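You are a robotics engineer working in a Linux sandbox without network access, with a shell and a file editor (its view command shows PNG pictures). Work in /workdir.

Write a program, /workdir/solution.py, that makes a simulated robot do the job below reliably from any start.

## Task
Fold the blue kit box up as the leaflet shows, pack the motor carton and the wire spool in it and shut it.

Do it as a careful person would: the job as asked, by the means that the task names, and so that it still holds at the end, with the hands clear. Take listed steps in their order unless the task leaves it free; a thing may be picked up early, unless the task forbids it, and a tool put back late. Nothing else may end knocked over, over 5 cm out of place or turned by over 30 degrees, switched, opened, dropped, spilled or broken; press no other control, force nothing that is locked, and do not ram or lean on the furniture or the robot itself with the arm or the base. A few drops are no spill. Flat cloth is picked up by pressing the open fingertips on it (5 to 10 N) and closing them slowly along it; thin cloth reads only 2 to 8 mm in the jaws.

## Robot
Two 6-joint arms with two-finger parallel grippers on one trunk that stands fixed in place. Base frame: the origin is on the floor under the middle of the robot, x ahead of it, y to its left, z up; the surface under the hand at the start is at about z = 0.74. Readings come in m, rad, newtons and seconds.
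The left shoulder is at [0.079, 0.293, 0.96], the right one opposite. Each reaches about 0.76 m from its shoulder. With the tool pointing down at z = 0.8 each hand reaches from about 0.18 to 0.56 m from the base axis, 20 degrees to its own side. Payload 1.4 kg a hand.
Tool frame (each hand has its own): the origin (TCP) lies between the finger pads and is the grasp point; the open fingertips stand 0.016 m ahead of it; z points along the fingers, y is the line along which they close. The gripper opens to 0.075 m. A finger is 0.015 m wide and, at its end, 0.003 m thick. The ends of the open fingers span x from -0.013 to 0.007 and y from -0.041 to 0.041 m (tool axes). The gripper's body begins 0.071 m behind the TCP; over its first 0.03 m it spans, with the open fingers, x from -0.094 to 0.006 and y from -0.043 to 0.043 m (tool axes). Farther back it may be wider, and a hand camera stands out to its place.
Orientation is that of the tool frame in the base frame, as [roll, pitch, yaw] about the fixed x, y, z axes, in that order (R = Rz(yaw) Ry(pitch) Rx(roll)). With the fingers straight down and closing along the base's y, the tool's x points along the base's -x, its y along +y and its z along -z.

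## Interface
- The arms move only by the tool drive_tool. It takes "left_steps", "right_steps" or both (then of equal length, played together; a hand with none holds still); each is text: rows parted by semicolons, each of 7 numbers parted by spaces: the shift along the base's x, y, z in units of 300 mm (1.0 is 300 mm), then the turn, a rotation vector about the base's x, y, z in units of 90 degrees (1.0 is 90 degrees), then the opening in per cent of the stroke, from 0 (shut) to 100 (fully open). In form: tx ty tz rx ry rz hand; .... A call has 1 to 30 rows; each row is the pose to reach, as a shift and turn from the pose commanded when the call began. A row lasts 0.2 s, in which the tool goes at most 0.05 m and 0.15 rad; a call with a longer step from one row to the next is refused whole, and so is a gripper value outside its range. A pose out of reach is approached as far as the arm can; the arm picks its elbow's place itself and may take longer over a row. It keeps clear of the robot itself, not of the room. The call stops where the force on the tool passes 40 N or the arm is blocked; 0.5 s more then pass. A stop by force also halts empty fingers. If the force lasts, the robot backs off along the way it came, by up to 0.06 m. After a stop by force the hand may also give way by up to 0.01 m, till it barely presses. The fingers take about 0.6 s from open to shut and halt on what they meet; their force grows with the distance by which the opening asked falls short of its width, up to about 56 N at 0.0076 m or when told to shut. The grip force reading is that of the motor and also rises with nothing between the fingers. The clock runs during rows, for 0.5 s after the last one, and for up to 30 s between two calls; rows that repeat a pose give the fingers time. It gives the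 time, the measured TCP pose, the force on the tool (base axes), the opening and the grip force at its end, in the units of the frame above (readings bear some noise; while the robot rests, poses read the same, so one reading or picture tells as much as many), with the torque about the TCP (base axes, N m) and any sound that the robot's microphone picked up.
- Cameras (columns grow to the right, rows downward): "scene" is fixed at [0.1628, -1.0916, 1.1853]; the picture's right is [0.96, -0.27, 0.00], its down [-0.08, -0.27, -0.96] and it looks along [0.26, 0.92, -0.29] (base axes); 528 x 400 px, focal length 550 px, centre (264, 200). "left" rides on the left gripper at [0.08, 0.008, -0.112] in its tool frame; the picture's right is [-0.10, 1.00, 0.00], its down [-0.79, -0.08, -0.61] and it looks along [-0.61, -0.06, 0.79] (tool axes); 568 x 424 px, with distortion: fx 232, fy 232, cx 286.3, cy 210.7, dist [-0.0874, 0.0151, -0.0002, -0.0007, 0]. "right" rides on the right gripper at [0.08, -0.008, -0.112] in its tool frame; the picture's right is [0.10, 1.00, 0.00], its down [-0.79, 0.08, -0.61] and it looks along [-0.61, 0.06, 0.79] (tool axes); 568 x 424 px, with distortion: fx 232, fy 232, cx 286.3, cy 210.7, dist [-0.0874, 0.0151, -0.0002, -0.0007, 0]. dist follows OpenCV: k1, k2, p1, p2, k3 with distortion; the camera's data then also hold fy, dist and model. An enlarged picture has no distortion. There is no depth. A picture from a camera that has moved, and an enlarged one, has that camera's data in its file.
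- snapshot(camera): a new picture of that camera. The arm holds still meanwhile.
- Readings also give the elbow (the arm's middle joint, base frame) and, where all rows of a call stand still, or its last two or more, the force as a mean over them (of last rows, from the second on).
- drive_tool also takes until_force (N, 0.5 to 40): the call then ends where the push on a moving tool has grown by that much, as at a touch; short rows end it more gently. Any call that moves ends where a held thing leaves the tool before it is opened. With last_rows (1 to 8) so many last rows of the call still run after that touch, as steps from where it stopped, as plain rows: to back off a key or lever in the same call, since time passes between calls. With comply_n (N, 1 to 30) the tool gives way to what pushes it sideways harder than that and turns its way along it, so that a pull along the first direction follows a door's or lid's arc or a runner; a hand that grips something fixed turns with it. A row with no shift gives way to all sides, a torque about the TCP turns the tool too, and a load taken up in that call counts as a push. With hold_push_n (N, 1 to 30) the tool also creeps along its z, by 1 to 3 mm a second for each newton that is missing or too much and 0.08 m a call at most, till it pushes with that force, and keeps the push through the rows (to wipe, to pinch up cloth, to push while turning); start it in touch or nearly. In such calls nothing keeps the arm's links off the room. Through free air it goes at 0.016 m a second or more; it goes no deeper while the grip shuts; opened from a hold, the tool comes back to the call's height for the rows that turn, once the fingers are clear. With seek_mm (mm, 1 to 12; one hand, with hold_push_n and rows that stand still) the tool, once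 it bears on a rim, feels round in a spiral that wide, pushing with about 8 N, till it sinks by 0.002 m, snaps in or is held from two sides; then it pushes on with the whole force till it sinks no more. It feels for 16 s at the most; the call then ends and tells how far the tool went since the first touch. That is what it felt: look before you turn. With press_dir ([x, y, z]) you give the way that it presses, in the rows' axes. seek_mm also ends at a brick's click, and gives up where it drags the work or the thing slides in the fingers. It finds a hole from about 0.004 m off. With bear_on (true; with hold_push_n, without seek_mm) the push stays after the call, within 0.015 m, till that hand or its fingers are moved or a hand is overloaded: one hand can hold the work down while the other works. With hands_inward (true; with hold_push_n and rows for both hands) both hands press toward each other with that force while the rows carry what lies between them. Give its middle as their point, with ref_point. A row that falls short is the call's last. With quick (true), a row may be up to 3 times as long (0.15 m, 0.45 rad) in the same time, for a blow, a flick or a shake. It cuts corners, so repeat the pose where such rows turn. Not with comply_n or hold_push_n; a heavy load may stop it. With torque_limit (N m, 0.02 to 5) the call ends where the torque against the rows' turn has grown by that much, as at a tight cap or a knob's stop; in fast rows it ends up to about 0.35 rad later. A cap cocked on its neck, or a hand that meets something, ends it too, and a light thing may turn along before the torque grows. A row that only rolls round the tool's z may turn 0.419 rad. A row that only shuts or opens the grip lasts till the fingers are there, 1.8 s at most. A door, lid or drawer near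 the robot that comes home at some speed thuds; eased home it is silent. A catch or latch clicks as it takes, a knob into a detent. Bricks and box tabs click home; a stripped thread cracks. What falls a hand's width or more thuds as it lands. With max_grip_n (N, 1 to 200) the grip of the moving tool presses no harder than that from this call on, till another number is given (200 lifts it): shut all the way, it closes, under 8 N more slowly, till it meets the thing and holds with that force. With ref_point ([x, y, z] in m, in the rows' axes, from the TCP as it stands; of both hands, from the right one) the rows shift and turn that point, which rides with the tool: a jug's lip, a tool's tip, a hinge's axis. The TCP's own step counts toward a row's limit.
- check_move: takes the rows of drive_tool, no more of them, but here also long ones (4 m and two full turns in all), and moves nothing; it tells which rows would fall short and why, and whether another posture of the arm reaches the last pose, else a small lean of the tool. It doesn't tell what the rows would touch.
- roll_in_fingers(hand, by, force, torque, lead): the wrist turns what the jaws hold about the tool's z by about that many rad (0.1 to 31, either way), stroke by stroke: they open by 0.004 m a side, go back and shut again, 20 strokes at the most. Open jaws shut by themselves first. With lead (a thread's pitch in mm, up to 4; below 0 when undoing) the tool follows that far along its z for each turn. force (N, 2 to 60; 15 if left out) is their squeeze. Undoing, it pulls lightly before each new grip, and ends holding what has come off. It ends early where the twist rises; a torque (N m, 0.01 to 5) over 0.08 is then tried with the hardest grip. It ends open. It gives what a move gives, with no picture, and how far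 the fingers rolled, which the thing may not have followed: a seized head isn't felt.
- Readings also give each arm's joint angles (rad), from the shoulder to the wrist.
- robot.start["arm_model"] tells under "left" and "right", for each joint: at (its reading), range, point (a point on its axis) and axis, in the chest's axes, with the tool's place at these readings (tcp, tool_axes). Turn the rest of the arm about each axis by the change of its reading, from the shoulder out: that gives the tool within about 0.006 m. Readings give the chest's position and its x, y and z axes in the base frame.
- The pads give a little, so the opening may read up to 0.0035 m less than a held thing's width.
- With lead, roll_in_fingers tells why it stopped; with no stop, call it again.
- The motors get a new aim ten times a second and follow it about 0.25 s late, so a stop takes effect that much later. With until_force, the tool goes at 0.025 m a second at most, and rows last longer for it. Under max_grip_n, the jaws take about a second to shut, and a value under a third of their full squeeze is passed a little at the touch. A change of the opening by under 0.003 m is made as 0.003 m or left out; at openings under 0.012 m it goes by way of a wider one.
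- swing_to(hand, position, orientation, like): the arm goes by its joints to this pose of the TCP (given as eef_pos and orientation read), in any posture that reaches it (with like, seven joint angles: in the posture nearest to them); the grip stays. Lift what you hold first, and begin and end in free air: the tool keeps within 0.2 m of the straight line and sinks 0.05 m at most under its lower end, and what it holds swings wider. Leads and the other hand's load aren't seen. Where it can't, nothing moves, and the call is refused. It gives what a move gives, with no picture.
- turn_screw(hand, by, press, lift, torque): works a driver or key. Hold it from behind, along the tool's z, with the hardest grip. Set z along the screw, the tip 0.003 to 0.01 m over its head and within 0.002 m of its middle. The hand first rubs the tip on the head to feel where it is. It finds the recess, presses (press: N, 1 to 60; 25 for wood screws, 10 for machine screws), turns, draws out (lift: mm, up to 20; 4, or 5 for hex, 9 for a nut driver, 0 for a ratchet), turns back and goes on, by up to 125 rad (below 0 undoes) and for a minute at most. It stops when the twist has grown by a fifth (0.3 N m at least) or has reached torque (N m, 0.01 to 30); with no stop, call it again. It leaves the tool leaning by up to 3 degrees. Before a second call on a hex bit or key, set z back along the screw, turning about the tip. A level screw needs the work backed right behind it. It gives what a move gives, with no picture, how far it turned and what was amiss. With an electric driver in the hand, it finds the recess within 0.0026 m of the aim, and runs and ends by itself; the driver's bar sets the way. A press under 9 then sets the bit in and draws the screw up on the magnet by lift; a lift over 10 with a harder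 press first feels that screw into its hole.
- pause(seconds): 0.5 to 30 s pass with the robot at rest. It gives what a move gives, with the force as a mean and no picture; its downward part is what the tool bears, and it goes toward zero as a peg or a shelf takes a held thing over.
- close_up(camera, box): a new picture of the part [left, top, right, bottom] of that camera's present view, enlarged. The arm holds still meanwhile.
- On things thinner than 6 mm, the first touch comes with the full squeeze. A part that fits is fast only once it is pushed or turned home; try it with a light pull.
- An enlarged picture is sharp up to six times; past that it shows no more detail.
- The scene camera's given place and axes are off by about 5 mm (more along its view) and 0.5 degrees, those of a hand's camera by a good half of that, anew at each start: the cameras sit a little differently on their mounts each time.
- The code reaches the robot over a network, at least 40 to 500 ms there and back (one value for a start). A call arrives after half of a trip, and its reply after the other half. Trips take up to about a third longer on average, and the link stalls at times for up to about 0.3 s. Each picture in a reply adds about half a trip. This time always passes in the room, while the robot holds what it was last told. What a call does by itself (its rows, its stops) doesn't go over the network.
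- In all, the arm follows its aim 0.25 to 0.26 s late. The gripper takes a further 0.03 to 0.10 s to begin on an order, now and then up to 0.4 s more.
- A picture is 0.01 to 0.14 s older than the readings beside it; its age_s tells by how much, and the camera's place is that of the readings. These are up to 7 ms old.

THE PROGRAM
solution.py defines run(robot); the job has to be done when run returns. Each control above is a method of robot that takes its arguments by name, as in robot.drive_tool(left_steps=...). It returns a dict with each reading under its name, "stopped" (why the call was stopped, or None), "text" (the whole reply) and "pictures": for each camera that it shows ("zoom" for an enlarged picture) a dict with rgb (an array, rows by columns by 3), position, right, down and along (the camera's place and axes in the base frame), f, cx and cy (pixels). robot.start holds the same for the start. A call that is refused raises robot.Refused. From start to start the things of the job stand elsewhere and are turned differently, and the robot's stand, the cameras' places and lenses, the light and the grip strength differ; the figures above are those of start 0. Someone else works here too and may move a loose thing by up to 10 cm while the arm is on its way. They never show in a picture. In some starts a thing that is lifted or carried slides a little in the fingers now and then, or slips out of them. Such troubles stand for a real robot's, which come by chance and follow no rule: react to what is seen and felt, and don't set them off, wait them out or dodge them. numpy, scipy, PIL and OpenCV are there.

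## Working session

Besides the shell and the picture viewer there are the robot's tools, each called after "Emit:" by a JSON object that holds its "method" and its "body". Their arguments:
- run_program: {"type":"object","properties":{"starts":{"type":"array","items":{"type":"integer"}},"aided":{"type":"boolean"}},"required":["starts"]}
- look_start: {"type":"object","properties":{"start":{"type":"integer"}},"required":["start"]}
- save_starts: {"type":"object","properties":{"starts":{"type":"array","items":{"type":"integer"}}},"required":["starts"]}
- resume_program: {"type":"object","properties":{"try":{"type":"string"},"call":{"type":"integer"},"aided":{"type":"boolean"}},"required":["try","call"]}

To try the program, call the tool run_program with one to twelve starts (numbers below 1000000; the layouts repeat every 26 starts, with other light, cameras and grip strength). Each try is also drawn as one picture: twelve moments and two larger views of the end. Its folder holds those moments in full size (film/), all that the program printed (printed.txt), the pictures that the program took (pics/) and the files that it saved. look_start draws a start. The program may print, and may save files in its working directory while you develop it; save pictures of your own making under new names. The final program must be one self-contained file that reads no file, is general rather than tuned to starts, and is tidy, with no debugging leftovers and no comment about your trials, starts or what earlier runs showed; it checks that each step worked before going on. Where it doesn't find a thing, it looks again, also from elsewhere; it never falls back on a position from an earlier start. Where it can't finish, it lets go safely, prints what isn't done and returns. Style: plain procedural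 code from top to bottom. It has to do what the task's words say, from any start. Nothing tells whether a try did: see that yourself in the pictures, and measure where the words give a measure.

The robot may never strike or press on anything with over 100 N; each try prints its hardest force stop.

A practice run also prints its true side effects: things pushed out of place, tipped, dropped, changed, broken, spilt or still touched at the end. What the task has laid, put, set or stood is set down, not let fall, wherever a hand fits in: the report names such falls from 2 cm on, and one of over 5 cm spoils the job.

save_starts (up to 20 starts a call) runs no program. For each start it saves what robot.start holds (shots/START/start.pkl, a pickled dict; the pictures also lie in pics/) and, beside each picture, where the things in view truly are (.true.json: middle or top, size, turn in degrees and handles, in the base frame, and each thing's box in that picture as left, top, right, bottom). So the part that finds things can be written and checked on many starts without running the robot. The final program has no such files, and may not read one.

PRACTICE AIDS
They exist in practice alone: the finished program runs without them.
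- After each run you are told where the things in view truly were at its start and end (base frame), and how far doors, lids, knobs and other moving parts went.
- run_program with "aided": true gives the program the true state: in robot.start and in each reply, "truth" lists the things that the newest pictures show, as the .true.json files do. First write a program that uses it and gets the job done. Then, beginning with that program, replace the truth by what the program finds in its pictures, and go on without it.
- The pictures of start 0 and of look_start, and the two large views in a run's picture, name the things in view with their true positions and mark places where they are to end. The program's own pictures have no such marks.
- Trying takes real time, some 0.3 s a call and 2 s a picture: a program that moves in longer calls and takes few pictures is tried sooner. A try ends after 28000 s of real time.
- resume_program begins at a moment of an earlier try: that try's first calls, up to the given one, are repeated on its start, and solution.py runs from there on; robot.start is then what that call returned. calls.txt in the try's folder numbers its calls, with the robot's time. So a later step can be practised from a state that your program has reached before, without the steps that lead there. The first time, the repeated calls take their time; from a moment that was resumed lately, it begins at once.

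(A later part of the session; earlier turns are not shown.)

Emit:
{"method": "run_program", "body": {"starts": [2005], "aided": true}}

```text
start 2005: the program ran to its end; ended at 275 s after 193 calls; force stops 0; side effects: none; picture: runs/102_start2005/film.png
truly, at the start (base frame, m): blue kit box middle [0.382, -0.135, 0.741], turned -82.0 degrees; motor carton middle [0.416, 0.169, 0.754], turned -121.0 degrees; blue kit box inside top [0.384, -0.135, 0.743], turned -82.0 degrees; wire spool middle [0.396, -0.321, 0.753], turned -82.0 degrees; blue kit box right side middle [0.398, -0.242, 0.741], turned to 0.0 degrees (shut 90.0, open 0.0); blue kit box right front ear middle [0.299, -0.257, 0.741], turned to -0.0 degrees (shut 90.0, open 0.0); blue kit box left front ear middle [0.267, -0.043, 0.741], turned to -0.0 degrees (shut 90.0, open 0.0); blue kit box left side middle [0.367, -0.028, 0.741], turned to 0.0 degrees (shut 90.0, open 0.0); blue kit box right back ear middle [0.495, -0.228, 0.741], turned to 0.0 degrees (shut 90.0, open 0.0); blue kit box front wall middle [0.285, -0.149, 0.741], turned to -0.0 degrees (shut 90.0, open 0.0); blue kit box wall top middle [0.26, -0.153, 0.741], turned to -0.0 degrees (shut 90.0, open 0.0); blue kit box inner wall middle [0.236, -0.157, 0.741], turned to 0.0 degrees (shut 90.0, open 0.0); blue kit box back wall middle [0.48, -0.121, 0.741], turned to -0.0 degrees (shut 90.0, open 0.0); blue kit box left back ear middle [0.463, -0.014, 0.741], turned to 0.0 degrees (shut 90.0, open 0.0); blue kit box right lid wing middle [0.589, -0.204, 0.741], turned to 0.0 degrees (shut 90.0, open 0.0); blue kit box lid middle [0.572, -0.108, 0.741], turned to 0.0 degrees (shut 90.0, open 0.0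)
truly, at the end (base frame, m): blue kit box middle [0.409, -0.006, 0.741], turned -90.0 degrees; motor carton middle [0.456, 0.398, 0.754], turned -163.0 degrees; blue kit box inside top [0.41, -0.006, 0.743], turned -90.0 degrees; wire spool middle [0.449, -0.375, 0.753], turned -88.0 degrees; blue kit box right front ear middle [0.308, -0.103, 0.76], turned to 0.0 degrees (shut 90.0, open 0.0); blue kit box right side middle [0.409, -0.103, 0.76], turned to 59.6 degrees (shut 90.0, open 0.0); blue kit box front wall middle [0.31, -0.006, 0.742], turned to 0.8 degrees (shut 90.0, open 0.0); blue kit box wall top middle [0.285, -0.006, 0.742], turned to -0.0 degrees (shut 90.0, open 0.0); blue kit box inner wall middle [0.261, -0.006, 0.743], turned to -0.0 degrees (shut 90.0, open 0.0); blue kit box right back ear middle [0.506, -0.103, 0.76], turned to -0.1 degrees (shut 90.0, open 0.0); blue kit box left front ear middle [0.308, 0.092, 0.76], turned to 1.0 degrees (shut 90.0, open 0.0); blue kit box back wall middle [0.507, -0.005, 0.742], turned to 0.0 degrees (shut 90.0, open 0.0); blue kit box left side middle [0.408, 0.092, 0.76], turned to 58.3 degrees (shut 90.0, open 0.0); blue kit box left back ear middle [0.506, 0.092, 0.76], turned to 0.2 degrees (shut 90.0, open 0.0); blue kit box right lid wing middle [0.603, -0.104, 0.742], turned to 0.1 degrees (shut 90.0, open 0.0); blue kit box lid middle [0.6, -0.005, 0.742], turned to -0.0 degrees (shut 90.0, open 0.0)
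truly, parts that move: blue kit box right side turns from 90 (shut) to 0 (open) degrees: 0 at the start, -0.1 to 105.8 on the way, 59.6 at the end; blue kit box right front ear turns from 90 (shut) to 0 (open) degrees: -0 at the start, -0 to 0.3 on the way, 0 at the end; blue kit box left front ear turns from 90 (shut) to 0 (open) degrees: -0 at the start, -0 to 1.2 on the way, 1 at the end; blue kit box left side turns from 90 (shut) to 0 (open) degrees: 0 at the start, -0.1 to 104 on the way, 58.3 at the end; blue kit box right back ear turns from 90 (shut) to 0 (open) degrees: 0 at the start, -0.1 to 0 on the way, -0.1 at the end; blue kit box front wall turns from 90 (shut) to 0 (open) degrees: -0 at the start, -0 to 1.2 on the way, 0.8 at the end; blue kit box wall top turns from 90 (shut) to 0 (open) degrees: -0 at the start, -0 to -0 on the way, -0 at the end; blue kit box inner wall turns from 90 (shut) to 0 (open) degrees: 0 at the start, 0 to 0 on the way, -0 at the end
end 7 calls 193 retries []
```

```bash
cd /workdir && ls runs | tail -20 && ls runs/101_start2005 runs/101_start2005/pics | head -100 && cat runs/101_start2005/printed.txt
```

```text
097_start1033
097_start1034
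097_start1035
097_start1036
098_start1020
099_start129
100_start129
101_start1999
101_start2000
101_start2001
101_start2002
101_start2005
101_start2008
101_start2010
101_start2012
101_start2015
101_start2017
101_start2019
101_start2022
102_start2005
runs/101_start2005:
calls.txt
film
film.png
pics
printed.txt
solution.py

runs/101_start2005/pics:
000_left.json
000_left.png
000_right.json
000_right.png
000_scene.json
000_scene.png
005_left.json
005_left.png
007_left.json
007_left.png
011_right.json
011_right.png
013_right.json
013_right.png
017_left.json
017_left.png
019_left.json
019_left.png
022_left.json
022_left.png
039_left.json
039_left.png
042_right.json
042_right.png
044_right.json
044_right.png
047_right.json
047_right.png
066_right.json
066_right.png
069_right.json
069_right.png
108_right.json
108_right.png
144_right.json
144_right.png
170_right.json
170_right.png
172_right.json
172_right.png
174_right.json
174_right.png
177_right.json
177_right.png
179_right.json
179_right.png
181_right.json
181_right.png
183_right.json
183_right.png
186_right.json
186_right.png
188_right.json
188_right.png
191_left.json
191_left.png
194_left.json
194_left.png
196_left.json
196_left.png
198_left.json
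198_left.png
200_left.json
200_left.png
203_left.json
203_left.png
205_left.json
205_left.png
207_left.json
207_left.png
210_left.json
210_left.png
231_left.json
231_left.png
240_right.json
240_right.png
247_right.json
247_right.png
268_left.json
268_left.png
271_right.json
271_right.png
276_left.json
276_left.png
294_right.json
294_right.png
309_right.json
309_right.png
314_left.json
314_left.png
331_right.json
Not done: fold the left side up; square the right side; square the left side; fold the left front ear in; fold the right front ear in; turn the box; fold the front wall up; roll the front wall over and lock it; fold the left back ear in; fold the right back ear in; fold the back wall up; fold the left wing; fold the right wing; fold the lid's flap; turn the box for packing; pack the carton; pack the spool; shut the lid
```

```bash
cd /workdir && wc -l src/*.py && cat src/e_steps.py
```

```text
  203 src/a_head.py
  277 src/b_arm.py
  300 src/c_see.py
  260 src/d_moves.py
  580 src/e_steps.py
 1620 total
# ---------------------------------------------------------------- the steps

# Places of the box, as x, y and heading, at which the arms can reach what each step needs.
LENGTHWISE = 400, 0, 0
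CROSSWISE = 412, -20, 88
LID_TO_LEFT_ARM = 430, -55, 103
LID_AWAY = 420, -60, 55


def find_blank():
    for hand in HAND:
        park(hand)
    found = 0
    for hand in HAND:
        for x, y, wedge in ((440, 50, 0), (440, -30, -50), (480, 120, 20), (400, -100, 0)):
            travel(hand, viewpoint(np.array([x, y * hand, TABLE]), wedge * hand, 20, -45 * hand, 340))
            if look(hand, moved=3 if found else 60, tipped=0, distance=190, angle=70):
                found += 1
                if found % 2 == 0:
                    break
        park(hand)
    return found >= 3


def set_aside(name):
    """Move an item out of the way of the blank, close over the table."""
    hand, spot = ITEMS[name].hand, ITEMS[name].aside
    locate(name)
    if length(S.items[name][:2] - spot) > 45 and pick(name):
        put(name, over_table(hand, spot, 19), over_table(hand, spot, 3))
        locate(name)
    park(hand)
    return length(S.items[name][:2] - spot) <= 45


def lay_straight():
    station(RIGHT, LENGTHWISE)
    return True


def calibrate():
    """Look at the blank in many postures, which tells how each arm departs from its readings."""
    views = ((0, 15, -45), (55, 25, -20), (10, 45, -90), (-60, 45, -130), (-140, 30, -45), (-100, 20, -90),
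             (-90, 40, 10), (-20, 35, 40))
    found = {}
    for hand in (RIGHT, LEFT):
        found[hand] = 0
        for wedge, lean, towards in views:
            travel(hand, viewpoint(box_frame()[1] + 20 * U, wedge * hand, lean, towards * hand))
            found[hand] += look(hand, moved=0.1, tipped=0)
        park(hand)
    return min(found.values()) >= 5


def lever_blank():
    """With the left side held down, catch the right edge on a finger pad and flick it up, so that it stays raised."""
    def finger(v, z):
        axes = upright(0, 10, 90)
        return np.array([-20, v, z]) + 38.7 * axes[:, 1], axes, STROKE

    travel(RIGHT, finger(-155, 45))
    move(RIGHT, finger(-145, -6), step=8)
    move(RIGHT, finger(-110, -4), step=4)
    arc = [finger(86.5 - 216.5 * cos(a) + 20 * cos(a / 2), 4 + 216.5 * sin(a) - 20 * sin(a / 2))
           for a in (10, 21, 33, 42)]
    move(RIGHT, *arc, *arc[-1:] * 5, *arc[-2::-1], finger(-150, 45), step=145, quick=True)
    move(RIGHT, finger(-150, 90))
    inspect(RIGHT, tipped=4)


def side_pose(side, angle):
    return on_panel(HAND[side] + " side", angle, 5, 16, U, 25)


def take_side(side):
    name = HAND[side] + " side"
    if S.angles[name] < 40:
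        return 32 * scoop(side, name, 5, U, 43)
    grasp(side, side_pose(side, S.angles[name]))
    return S.angles[name] * holds_card(side)


def fold_right_side():
    """Fold the right side up; lifting the blank by it first also starts the left side's crease."""
    station(LEFT, LENGTHWISE, "left side", "right side", distance=13, angle=5)
    if not hold_down(LEFT, (-10, 109, CARD), force=14):
        return False
    if S.angles["right side"] < 10:
        lever_blank()
    if not take_side(RIGHT):
        return False

    def lifted(tilt, angle):
        return shifted(side_pose(RIGHT, angle), 173 * np.array([0, 1 - cos(tilt), sin(tilt)]))

    move(RIGHT, *(lifted(*pair) for pair in ((10, 40), (20, 50), (30, 60), (38, 72))), dwell=2)
    withdraw(LEFT)
    move(RIGHT, *(lifted(*pair) for pair in ((24, 70), (12, 75), (0, 80))))
    overfold(RIGHT, "right side", lambda angle: side_pose(RIGHT, angle), 80, 112, 64, 7)
    S.angles["left side"] = 11
    park(RIGHT)
    inspect(LEFT, "right side", "left side")
    return S.angles["right side"] > 50 and S.angles["left side"] > 5


def fold_left_side():
    park(LEFT)
    station(RIGHT, LENGTHWISE, "left side")
    if not hold_down(RIGHT, (10, -40, CARD)):
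        return False
    angle = take_side(LEFT)
    if not angle:
        return False
    overfold(LEFT, "left side", lambda angle: side_pose(LEFT, angle), angle, 105, 60, 4)
    park(LEFT)
    rise(RIGHT)
    inspect(RIGHT, "left side")
    return S.angles["left side"] > 48


def square_side(side):
    """Push a side far over with a fingertip from outside, so that it springs back to upright."""
    def finger(angle, radius=35):
        clear = 1.5 + 3 * sin(angle)
        v, z = 86.5 + radius * cos(angle) + clear * sin(angle), 1.5 + radius * sin(angle) - clear * cos(angle)
        return np.array([0, side * v, z]), upright(0, 12, -90 * side), 0

    name, inward = HAND[side] + " side", np.array([0, -side * sin(145), cos(145)])
    park(side)
    station(-side, LENGTHWISE, name)
    if not hold_down(-side, (10, -40 * side, CARD)):
        return False
    travel(side, shifted(finger(90), (0, 42 * side, 50)))
    move(side, shifted(finger(90), (0, 38 * side, -10)))
    move(side, finger(80, 28), *(finger(angle) for angle in steps(80, 125, 15)), step=12)
    push(side, finger(135), 5 * inward)
    push(side, finger(143), 16.5 * inward, dwell=4)
    relax(side)
    move(side, finger(130, 38), finger(110, 42), finger(95, 52), finger(80, 90), step=12)
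    park(side)
    rise(-side)
    S.angles.update({name: 85, HAND[side] + " front ear": -9, HAND[side] + " back ear": -9})
    inspect(-side)
    return S.angles[name] > 79


def roll_flap(hand, name, along, radius, toward, first, last, flip=False, slant=90, **options):
    """Pinch an ear or a wing with the fingers along its crease, and fold it by rolling the wrist."""
    def pose_at(angle):
        return on_panel(name, angle, along, radius, toward, slant, flip=flip)

    first = max(first, S.angles[name])
    grasp(hand, (pose_at(S.angles[name])[0], pose_at(first)[1], 0), 40 + (first - S.angles[name]) / 2.5, 75)
    if not holds_card(hand):
        return False
    overfold(hand, name, pose_at, first, last, 0.58 * last, **options)
    return True


def fold_front_ear(side):
    name = HAND[side] + " front ear"
    station(-side, LENGTHWISE, name)
    if not hold_down(-side, (70, -45 * side, CARD)):
        return False
    if not roll_flap(side, name, 106 * side, 35, -side * V, 36, 160, slant=100):
        return False
    inspect(side, name)
    withdraw(-side)
    return S.angles[name] > 80


def turn_crosswise():
    """Turn the box by its right side; tipping it forward meanwhile starts the front wall's crease."""
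    park(LEFT)
    inspect(RIGHT, "front")
    carry_by_side(CROSSWISE, 27)
    S.angles["front"] = 10
    inspect(RIGHT, "front", moved=20)
    return S.angles["front"] > 6


def crease_front_wall():
    """Raise the front wall by the inner wall's edge, then fold the inner wall over."""
    def pose_at(front, inner):
        return on_panel("inner", inner - 8, 10, 14, -V, 28, others={"front": front, "top": 8})

    station(LEFT, CROSSWISE, "front")
    if not hold_down(LEFT, (55, 0, CARD), upright(-80, 45, -165)):
        return False
    if S.angles["front"] + S.angles["inner"] < 40:
        scoop(RIGHT, "inner", 10, -V, 44.5)
    else:
        grasp(RIGHT, pose_at(S.angles["front"], S.angles["top"] + S.angles["inner"]))
    if not holds_card(RIGHT):
        return False
    relax(RIGHT)
    move(RIGHT, *(shifted(pose_at(angle, 12), angle / 7 * U) for angle in (30, 50, 70, 90, 98)), dwell=3)
    move(RIGHT, pose_at(80, 10), pose_at(58, 10), shifted(pose_at(40, 45), -5 * Z),
         shifted(pose_at(22, 80), (-4, 0, -10)))
    withdraw(LEFT)
    move(RIGHT, *(shifted(pose_at(front, inner), -14 * Z) for front, inner in ((10, 115), (4, 145))), dwell=3)
    move(RIGHT, pose_at(22, 105), pose_at(35, 72))
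    let_go(RIGHT)
    S.angles.update(front=35, top=2, inner=65)
    inspect(RIGHT, "front", "inner")
    return S.angles["front"] > 28 and S.angles["top"] + S.angles["inner"] > 50


def straddle(u, z, lean, gap):
    """The open right hand astride the front wall, given by the tip of the finger that stays outside."""
    axes = upright(-90, lean, 0)
    return np.array([u, -39, z]) + gap / 2 * axes[:, 1], axes, gap


def touch_ridge():
    """Feel for the narrow ridge of the rolled wall with the left fingertip; gives the pose that rests on it."""
    for u in (-71, -76, -66):
        ridge = np.array([u, 70, 50]), upright(160, 28, -115), 0
        relax(LEFT)
        move(LEFT, shifted(fingertip(LEFT), max(0, 62 - fingertip(LEFT)[0][2]) * Z, 0))
        settle(LEFT, shifted(ridge, 6 * Z), 1.5)
        push(LEFT, ridge, -4 * Z)
        if length(fingertip(LEFT)[0] - ridge[0]) < 5:
            return ridge
    return None


def press_tabs_home():
    """Bear on the ridge while the right jaws open and shut on the wall, which sweeps the tabs over their slots."""
    beside = np.array([10, 120, 120]), upright(-150, 35, -125), 0
    above = np.array([-58, 90, 85]), upright(160, 28, -115), 0
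    move(LEFT, beside)
    look(LEFT, tipped=1)
    travel(LEFT, above)
    ridge, grip = touch_ridge(), shifted(fingertip(RIGHT), gap=0)
    if ridge and push(LEFT, ridge, -14 * Z):
        for force in (23, 24, 26, 27):
            push(RIGHT, shifted(grip, gap=13), -Z, dwell=0.6)
            if S.clicks or not push(LEFT, ridge, -force * Z, dwell=1.4) or fingertip(LEFT)[0][2] < 30:
                break
            set_jaws(RIGHT, 0, 1.6, max_grip_n=7)
            if S.clicks or not push(RIGHT, grip, -9 * Z, dwell=1) or S.clicks:
                break
        push(RIGHT, grip, -2 * Z, dwell=1, max_grip_n=7)
    relax(LEFT)
    move(LEFT, shifted(fingertip(LEFT), gap=0), shifted(above, (-10, -15, -20)), above, step=20)
    travel(LEFT, beside)


def lock_front_wall():
    """Curl the wall over the ears between the open jaws, then press its top down until the tabs click home."""
    lift = [straddle(u, z, 46, 43) for u, z in ((-160, 90), (-155, 31), (-110, 31), (-92, 29))]
    curl = [straddle(-78, *row) for row in ((27, 46, 43), (24, 42, 43), (19, 37, 42), (15, 32, 39), (14, 27, 34),
                                            (14, 22, 29), (14, 17, 24), (14, 7, 17), (14, 0, 12))]
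    station(LEFT, CROSSWISE)
    if not hold_down(LEFT, (55, 0, CARD), upright(-80, 45, -165)):
        return False
    travel(RIGHT, lift[0])
    settle(RIGHT, lift[1], 3)
    move(RIGHT, *lift[2:], step=15)
    for pose in curl:
        push(RIGHT, pose, (4, 0, -3))
        if correct(RIGHT, pose, (0, 0.5, 1), 0.7) > 3:
            move(RIGHT, pose)
    set_jaws(RIGHT, 0, 1)
    together = holds_wall()
    relax(RIGHT)
    push(RIGHT, shifted(fingertip(RIGHT), gap=0), -3 * Z)
    note_slide(fingertip(RIGHT)[0][0] - WALL_GRIP[0][0])
    rolled = {"front": 90, "top": 57, "inner": 121, "left side": 90, "right side": 90,
              "left front ear": 90, "right front ear": 90}
    unrolled = {**S.angles, "front": 55, "top": 30 if together else 2, "inner": 70}
    S.angles, S.locked = {**S.angles, **rolled}, {"base", *rolled}
    rise(LEFT)
    for _ in range(3):
        if together and not S.clicks:
            press_tabs_home()
    if not S.clicks:
        relax(RIGHT)
        move(RIGHT, *curl[::-1], *lift[::-1], step=8, max_grip_n=200)
        S.angles, S.locked = unrolled, {"base"}
        return False
    park(LEFT)
    let_go(RIGHT, 40, 85)
    S.angles.update(top=84, inner=95)
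    return True


def fold_back_ear(side):
    """Fold a back ear in, and then push its side outward, where the lid's wing will pass it.

    The finger that holds the box by its front wall also seats that wall's tabs fully.
    """
    name = HAND[side] + " back ear"
    park(LEFT)
    station(RIGHT, CROSSWISE, name)
    if not hold_down(RIGHT, (-62, 10, 44), upright(-90, 50, 0), 22):
        return False
    if not roll_flap(LEFT, name, 106.5 * side, 36 if side == LEFT else 41, -side * V, 20 * (side == LEFT), 162,
                     flip=side == RIGHT, parting_push=4 * side * V):
        return False
    inspect(LEFT, name)
    rise(RIGHT, 100)
    return S.angles[name] > 78


def behind_lid(angle, radius):
    """The left fingertip on the outside of the lid, where that and the back wall stand in one plane."""
    point = np.array([76.5 + radius * cos(angle) + 7 * sin(angle), 10, 1.5 + radius * sin(angle) - 7 * cos(angle)])
    return point, upright(-90, 90 - min(angle + 27, 60), 180), 0


def reach_under_lid():
    pose = behind_lid(9, 172)
    travel(LEFT, shifted(pose, (95, 0, 130)))
    move(LEFT, shifted(pose, (80, 0, 12)), shifted(pose, (50, 0, 3)), pose)


def hold_box():
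    """Have the right hand hold the box where the left one reaches the lid."""
    if holds_wall():
        return True
    park(LEFT)
    inspect(RIGHT)
    return take_box(LID_TO_LEFT_ARM)


def inspect_lid(*unknown, aim=(100, 0, 90)):
    """Find the lid's panels while the right hand keeps the box in place."""
    inspect(LEFT, *unknown, aim=aim, moved=4)


def raise_back_wall():
    """Tip the box forward, so that a finger gets under the lid, and push lid and back wall upright."""
    if not hold_box():
        return False
    inspect(LEFT, "back", aim=(80, 0, 40))
    move(RIGHT, pitched(WALL_GRIP, 16))
    reach_under_lid()
    move(RIGHT, shifted(WALL_GRIP, -14 * Z))
    arc = ((25, 180), (45, 190), (70, 190), (85, 170), (92, 140), (98, 120), (106, 110))
    move(LEFT, *(behind_lid(*pair) for pair in arc), step=20, dwell=4)
    move(LEFT, *(behind_lid(*pair) for pair in ((90, 150), (70, 200), (60, 260))))
    S.angles.update(back=42, lid=7)
    inspect_lid("back")
    return S.angles["back"] > 28


def fold_wing(side):
    name = HAND[side] + " wing"
    if not holds_wall() and hold_box():
        inspect(LEFT, "back", name, aim=(100, 0, 90))
    if not holds_wall() or not roll_flap(LEFT, name, 228, 28, -U, 15 * (side == LEFT), 166):
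        return False
    inspect_lid(name)
    return S.angles[name] > 80


def fold_lid_flap():
    """Bring the lid down by its flap, fold that over against the table, and raise the lid again."""
    def pose_at(back, flap, lid=0):
        return on_panel("flap", flap, 25, 16, -V, 15, others={"back": back, "lid": lid})

    if not holds_wall() and hold_box():
        inspect(LEFT, "back", "flap", aim=(100, 0, 90))
    back, flap = S.angles["back"], S.angles["flap"]
    grasp(LEFT, pose_at(back, flap, S.angles["lid"]))
    if not holds_card(LEFT):
        return False
    relax(LEFT)
    move(LEFT, *(pose_at(back * (1 - share), flap + share * (80 - flap)) for share in (0.25, 0.5, 0.75, 1)))
    move(LEFT, *(shifted(pose_at(0, angle), -5 * Z) for angle in steps(80, 122)), dwell=4)
    move(LEFT, pose_at(0, 105), pose_at(5, 85), pose_at(20, 76), pose_at(48, 70), dwell=3)
    move(LEFT, pose_at(26, 72))
    let_go(LEFT)
    S.angles.update(back=20, lid=6, flap=69)
    inspect_lid("back", "flap", aim=(100, 0, 60))
    return S.angles["flap"] > 55


def release_box():
    park(LEFT)
    if holds_wall():
        let_go(RIGHT, 40, 85)
    station(RIGHT, LID_AWAY, distance=18, angle=6)
    return True


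def pack(name):
    """Carry an item close over the table, lift it over the wall and set it down in the box."""
    def over(point, height):
        return over_table(hand, box_frame()[1] + box_frame()[0] @ point, height, S.state[-1] - 90)

    hand = ITEMS[name].hand
    spot, outside = ((10, 35, 0), (0, 150, 0)) if hand == LEFT else ((-5, -38, 0), (-135, -38, 0))
    park(-hand)
    station(hand, LID_AWAY, distance=30, angle=10)
    if not pick(name):
        return False
    here = fingertip(hand)[0] * [1, 1, 0]
    way = [over(here, 80)] if length(here) < 160 else [over(outside, 19), over(outside, 80)]
    put(name, *way, over(spot, 80), over(spot, 5))
    inspect(hand)
    travel(hand, shifted(backed(over(spot, 0), 150), gap=STROKE))
    place = find_item(hand, name, to_base(over(spot, 0))[0], 24, CARD)
    park(hand)
    return place is not None


def on_lid(angle, clear=1.5):
    """The open left hand with one fingertip on the lid; once that is low, the other one stops the back wall."""
    point = np.array([76.5 - 65 * sin(angle) + clear * cos(angle), 10, 45 + 65 * cos(angle) + clear * sin(angle)])
    lean = np.degrees(np.arccos((78 - point[0]) / STROKE)) if angle > 60 and clear < 2 else 30
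    return point + STROKE / 2 * np.array([cos(lean), 0, -sin(lean)]), upright(-90, lean, 180), STROKE


def behind_wall(u, lean):
    """The open left hand with its lower fingertip level with the middle of the back wall."""
    return np.array([u, 10, 27]) + STROKE / 2 * np.array([-cos(lean), 0, sin(lean)]), upright(-90, lean, 180), STROKE


def on_corner(angle, flap):
    """The open right hand with one fingertip on the lid and the other one on the lid's flap."""
    places = fold({**S.angles, "back": 87, "lid": angle + 3, "flap": flap})
    upper, lower = (places[name][0] @ [u, 10, -CARD / 2] + places[name][1] for name, u in (("lid", 239), ("flap", 287)))
    return (upper + lower) / 2, upright(-90, (2 * angle + flap) / 2 - 90, 0), length(upper - lower)


def lid_angle():
    """How far the lid is down, going by the left fingertip on it."""
    middle, axes, gap = fingertip(LEFT)
    u, _, z = min(middle + gap / 2 * axes[:, 1], middle - gap / 2 * axes[:, 1], key=lambda point: point[0])
    return np.degrees(np.arctan2(76.5 - u, z - 46))


def tuck_flap():
    """Bend the flap inward between the right jaws, and lower the lid until the flap is behind the front wall."""
    corner = on_corner(64, min(70, S.angles["flap"] + 10))
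    settle(RIGHT, backed(corner, 20), 3)
    move(RIGHT, corner, on_corner(66, 90), step=8)
    for angle in (68, 72, 76, 80):
        settle(RIGHT, on_corner(angle, 112), 2.5, step=6)
    settle(LEFT, on_lid(80), 2, (1, 0, 1), step=6)
    tucked = lid_angle() > 77
    relax(RIGHT)
    move(RIGHT, backed(fingertip(RIGHT), 15), backed(fingertip(RIGHT), 80), step=10)
    return tucked


def push_lid_over():
    """Bring the back wall upright and the lid two thirds of the way down, with the left hand."""
    if S.angles["lid"] < 20:
        reach_under_lid()
        move(LEFT, *(behind_lid(*pair) for pair in ((30, 172), (50, 172), (70, 170), (85, 150), (92, 130))), step=20)
        move(LEFT, *(shifted(on_lid(angle, 5), -angle / 6 * U) for angle in (10, 25, 40, 55, 65)), step=15)
    else:
        # A lid that is creased already would fold too early and set its wings on the back ears.
        travel(LEFT, shifted(behind_wall(170, 66), 110 * Z))
        move(LEFT, *(behind_wall(*pair) for pair in ((170, 66), (72, 66), (72, 38))), step=15)


def lid_is_down():
    S.angles.update(back=87, lid=94, flap=85)
    seen = is_seen(RIGHT, "lid", aim=(-15, -45, 25))
    return seen and S.angles["back"] > 78 and S.angles["back"] + S.angles["lid"] > 174


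def flap_is_outside():
    """Whether anything blue shows beyond the front wall, seen from above the box."""
    travel(RIGHT, (np.array([-80, 40, 130]), upright(-100, 20, -40), 0))
    picture = take_picture(RIGHT)
    rotation, shift = box_in_camera(RIGHT, picture, S.state)
    points = np.array([(-88, v, 46) for v in range(-50, 51, 10)])
    return np.median(sample(picture["share"], project(picture, points @ rotation.T + shift)[None])) > 0.2


def spring_lid_open():
    """Lift the lid by a flap that has stayed outside."""
    way = [(np.array([u, 10, z]), upright(-90, 55, 0), 0)
           for u, z in ((-140, 90), (-115, 30), (-83, 25), (-83, 52), (-70, 80), (-120, 130))]
    travel(RIGHT, way[0])
    move(RIGHT, *way[1:], step=10)


def shut_lid():
    """Push the lid over with the left hand, while the right one stops the box and then tucks the flap in."""
    park(LEFT)
    station(RIGHT, LID_TO_LEFT_ARM, "back", distance=18, angle=6)
    stop = np.array([-85, 10, 6]), upright(-90, 25, 0), 0
    travel(RIGHT, shifted(stop, (-15, 0, 80)))
    move(RIGHT, shifted(stop, (-8, 0, 8)))
    settle(RIGHT, stop)
    if fingertip(RIGHT)[0][2] > 13:
        return False
    push_lid_over()
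    note_slide(fingertip(RIGHT)[0][0] + 81)
    wings_in = lid_angle() > 54
    if wings_in:
        settle(LEFT, on_lid(64), 2, (1, 0, 1), 30, step=8)
        note_slide(fingertip(RIGHT)[0][0] + 81)
    relax(RIGHT)
    move(RIGHT, shifted(stop, (-15, 0, 14)), (np.array([-120, 10, 115]), upright(-90, 45, 0), 0))
    if wings_in and tuck_flap():
        push(LEFT, on_lid(88), (-1, 0, -3), step=4)
        relax(LEFT)
        push(LEFT, on_lid(92), (-2, 0, -8), dwell=5)
    sprung = {"back": 50, "lid": 0.55 * lid_angle(), "flap": S.angles["flap"]}
    relax(LEFT)
    move(LEFT, *(on_lid(angle, 8) for angle in steps(lid_angle(), 10, 15)),
         *(behind_lid(*pair) for pair in ((92, 130), (70, 170), (60, 260))))
    park(LEFT)
    if wings_in and lid_is_down():
        if not flap_is_outside():
            park(RIGHT)
            return True
        spring_lid_open()
        sprung["flap"] = 38
    S.angles.update(sprung)
    inspect(RIGHT, "back", "lid")
    return False


STEPS = [
    ("find the blank", find_blank),
    ("move the carton out of the way", lambda: set_aside("carton")),
    ("move the spool out of the way", lambda: set_aside("spool")),
    ("lay the blank straight", lay_straight),
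    ("calibrate the hands", calibrate),
    ("fold the right side up", fold_right_side),
    ("fold the left side up", fold_left_side),
    ("square the right side", lambda: square_side(RIGHT)),
    ("square the left side", lambda: square_side(LEFT)),
    ("fold the left front ear in", lambda: fold_front_ear(LEFT)),
    ("fold the right front ear in", lambda: fold_front_ear(RIGHT)),
    ("turn the box", turn_crosswise),
    ("fold the front wall up", crease_front_wall),
    ("roll the front wall over and lock it", lock_front_wall),
    ("fold the left back ear in", lambda: fold_back_ear(LEFT)),
    ("fold the right back ear in", lambda: fold_back_ear(RIGHT)),
    ("fold the back wall up", raise_back_wall),
    ("fold the left wing", lambda: fold_wing(LEFT)),
    ("fold the right wing", lambda: fold_wing(RIGHT)),
    ("fold the lid's flap", fold_lid_flap),
    ("turn the box for packing", release_box),
    ("pack the carton", lambda: pack("carton")),
    ("pack the spool", lambda: pack("spool")),
    ("shut the lid", shut_lid),
]


def clear_hands():
    """Let go of whatever is held, and take both hands off the work."""
    for hand in HAND:
        if jaw_gap(hand) > 1 and S.arm[hand].command[2] == 0:
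            let_go(hand, min(STROKE, jaw_gap(hand) + 25))
        withdraw(hand)


def attempt(step):
    for _ in range(3):
        if step():
            return True
        clear_hands()
    return False


def run(robot):
    begin(robot)
    for number, (_, step) in enumerate(STEPS):
        try:
            done = attempt(step)
        except (Unfinished, robot.Refused) as reason:
            print(f"Stopped: {reason}")
            with suppress(robot.Refused):
                clear_hands()
            done = False
        if not done:
            print("Not done: " + "; ".join(text for text, _ in STEPS[number:]))
            return
    print("The box is folded, packed and shut.")
```

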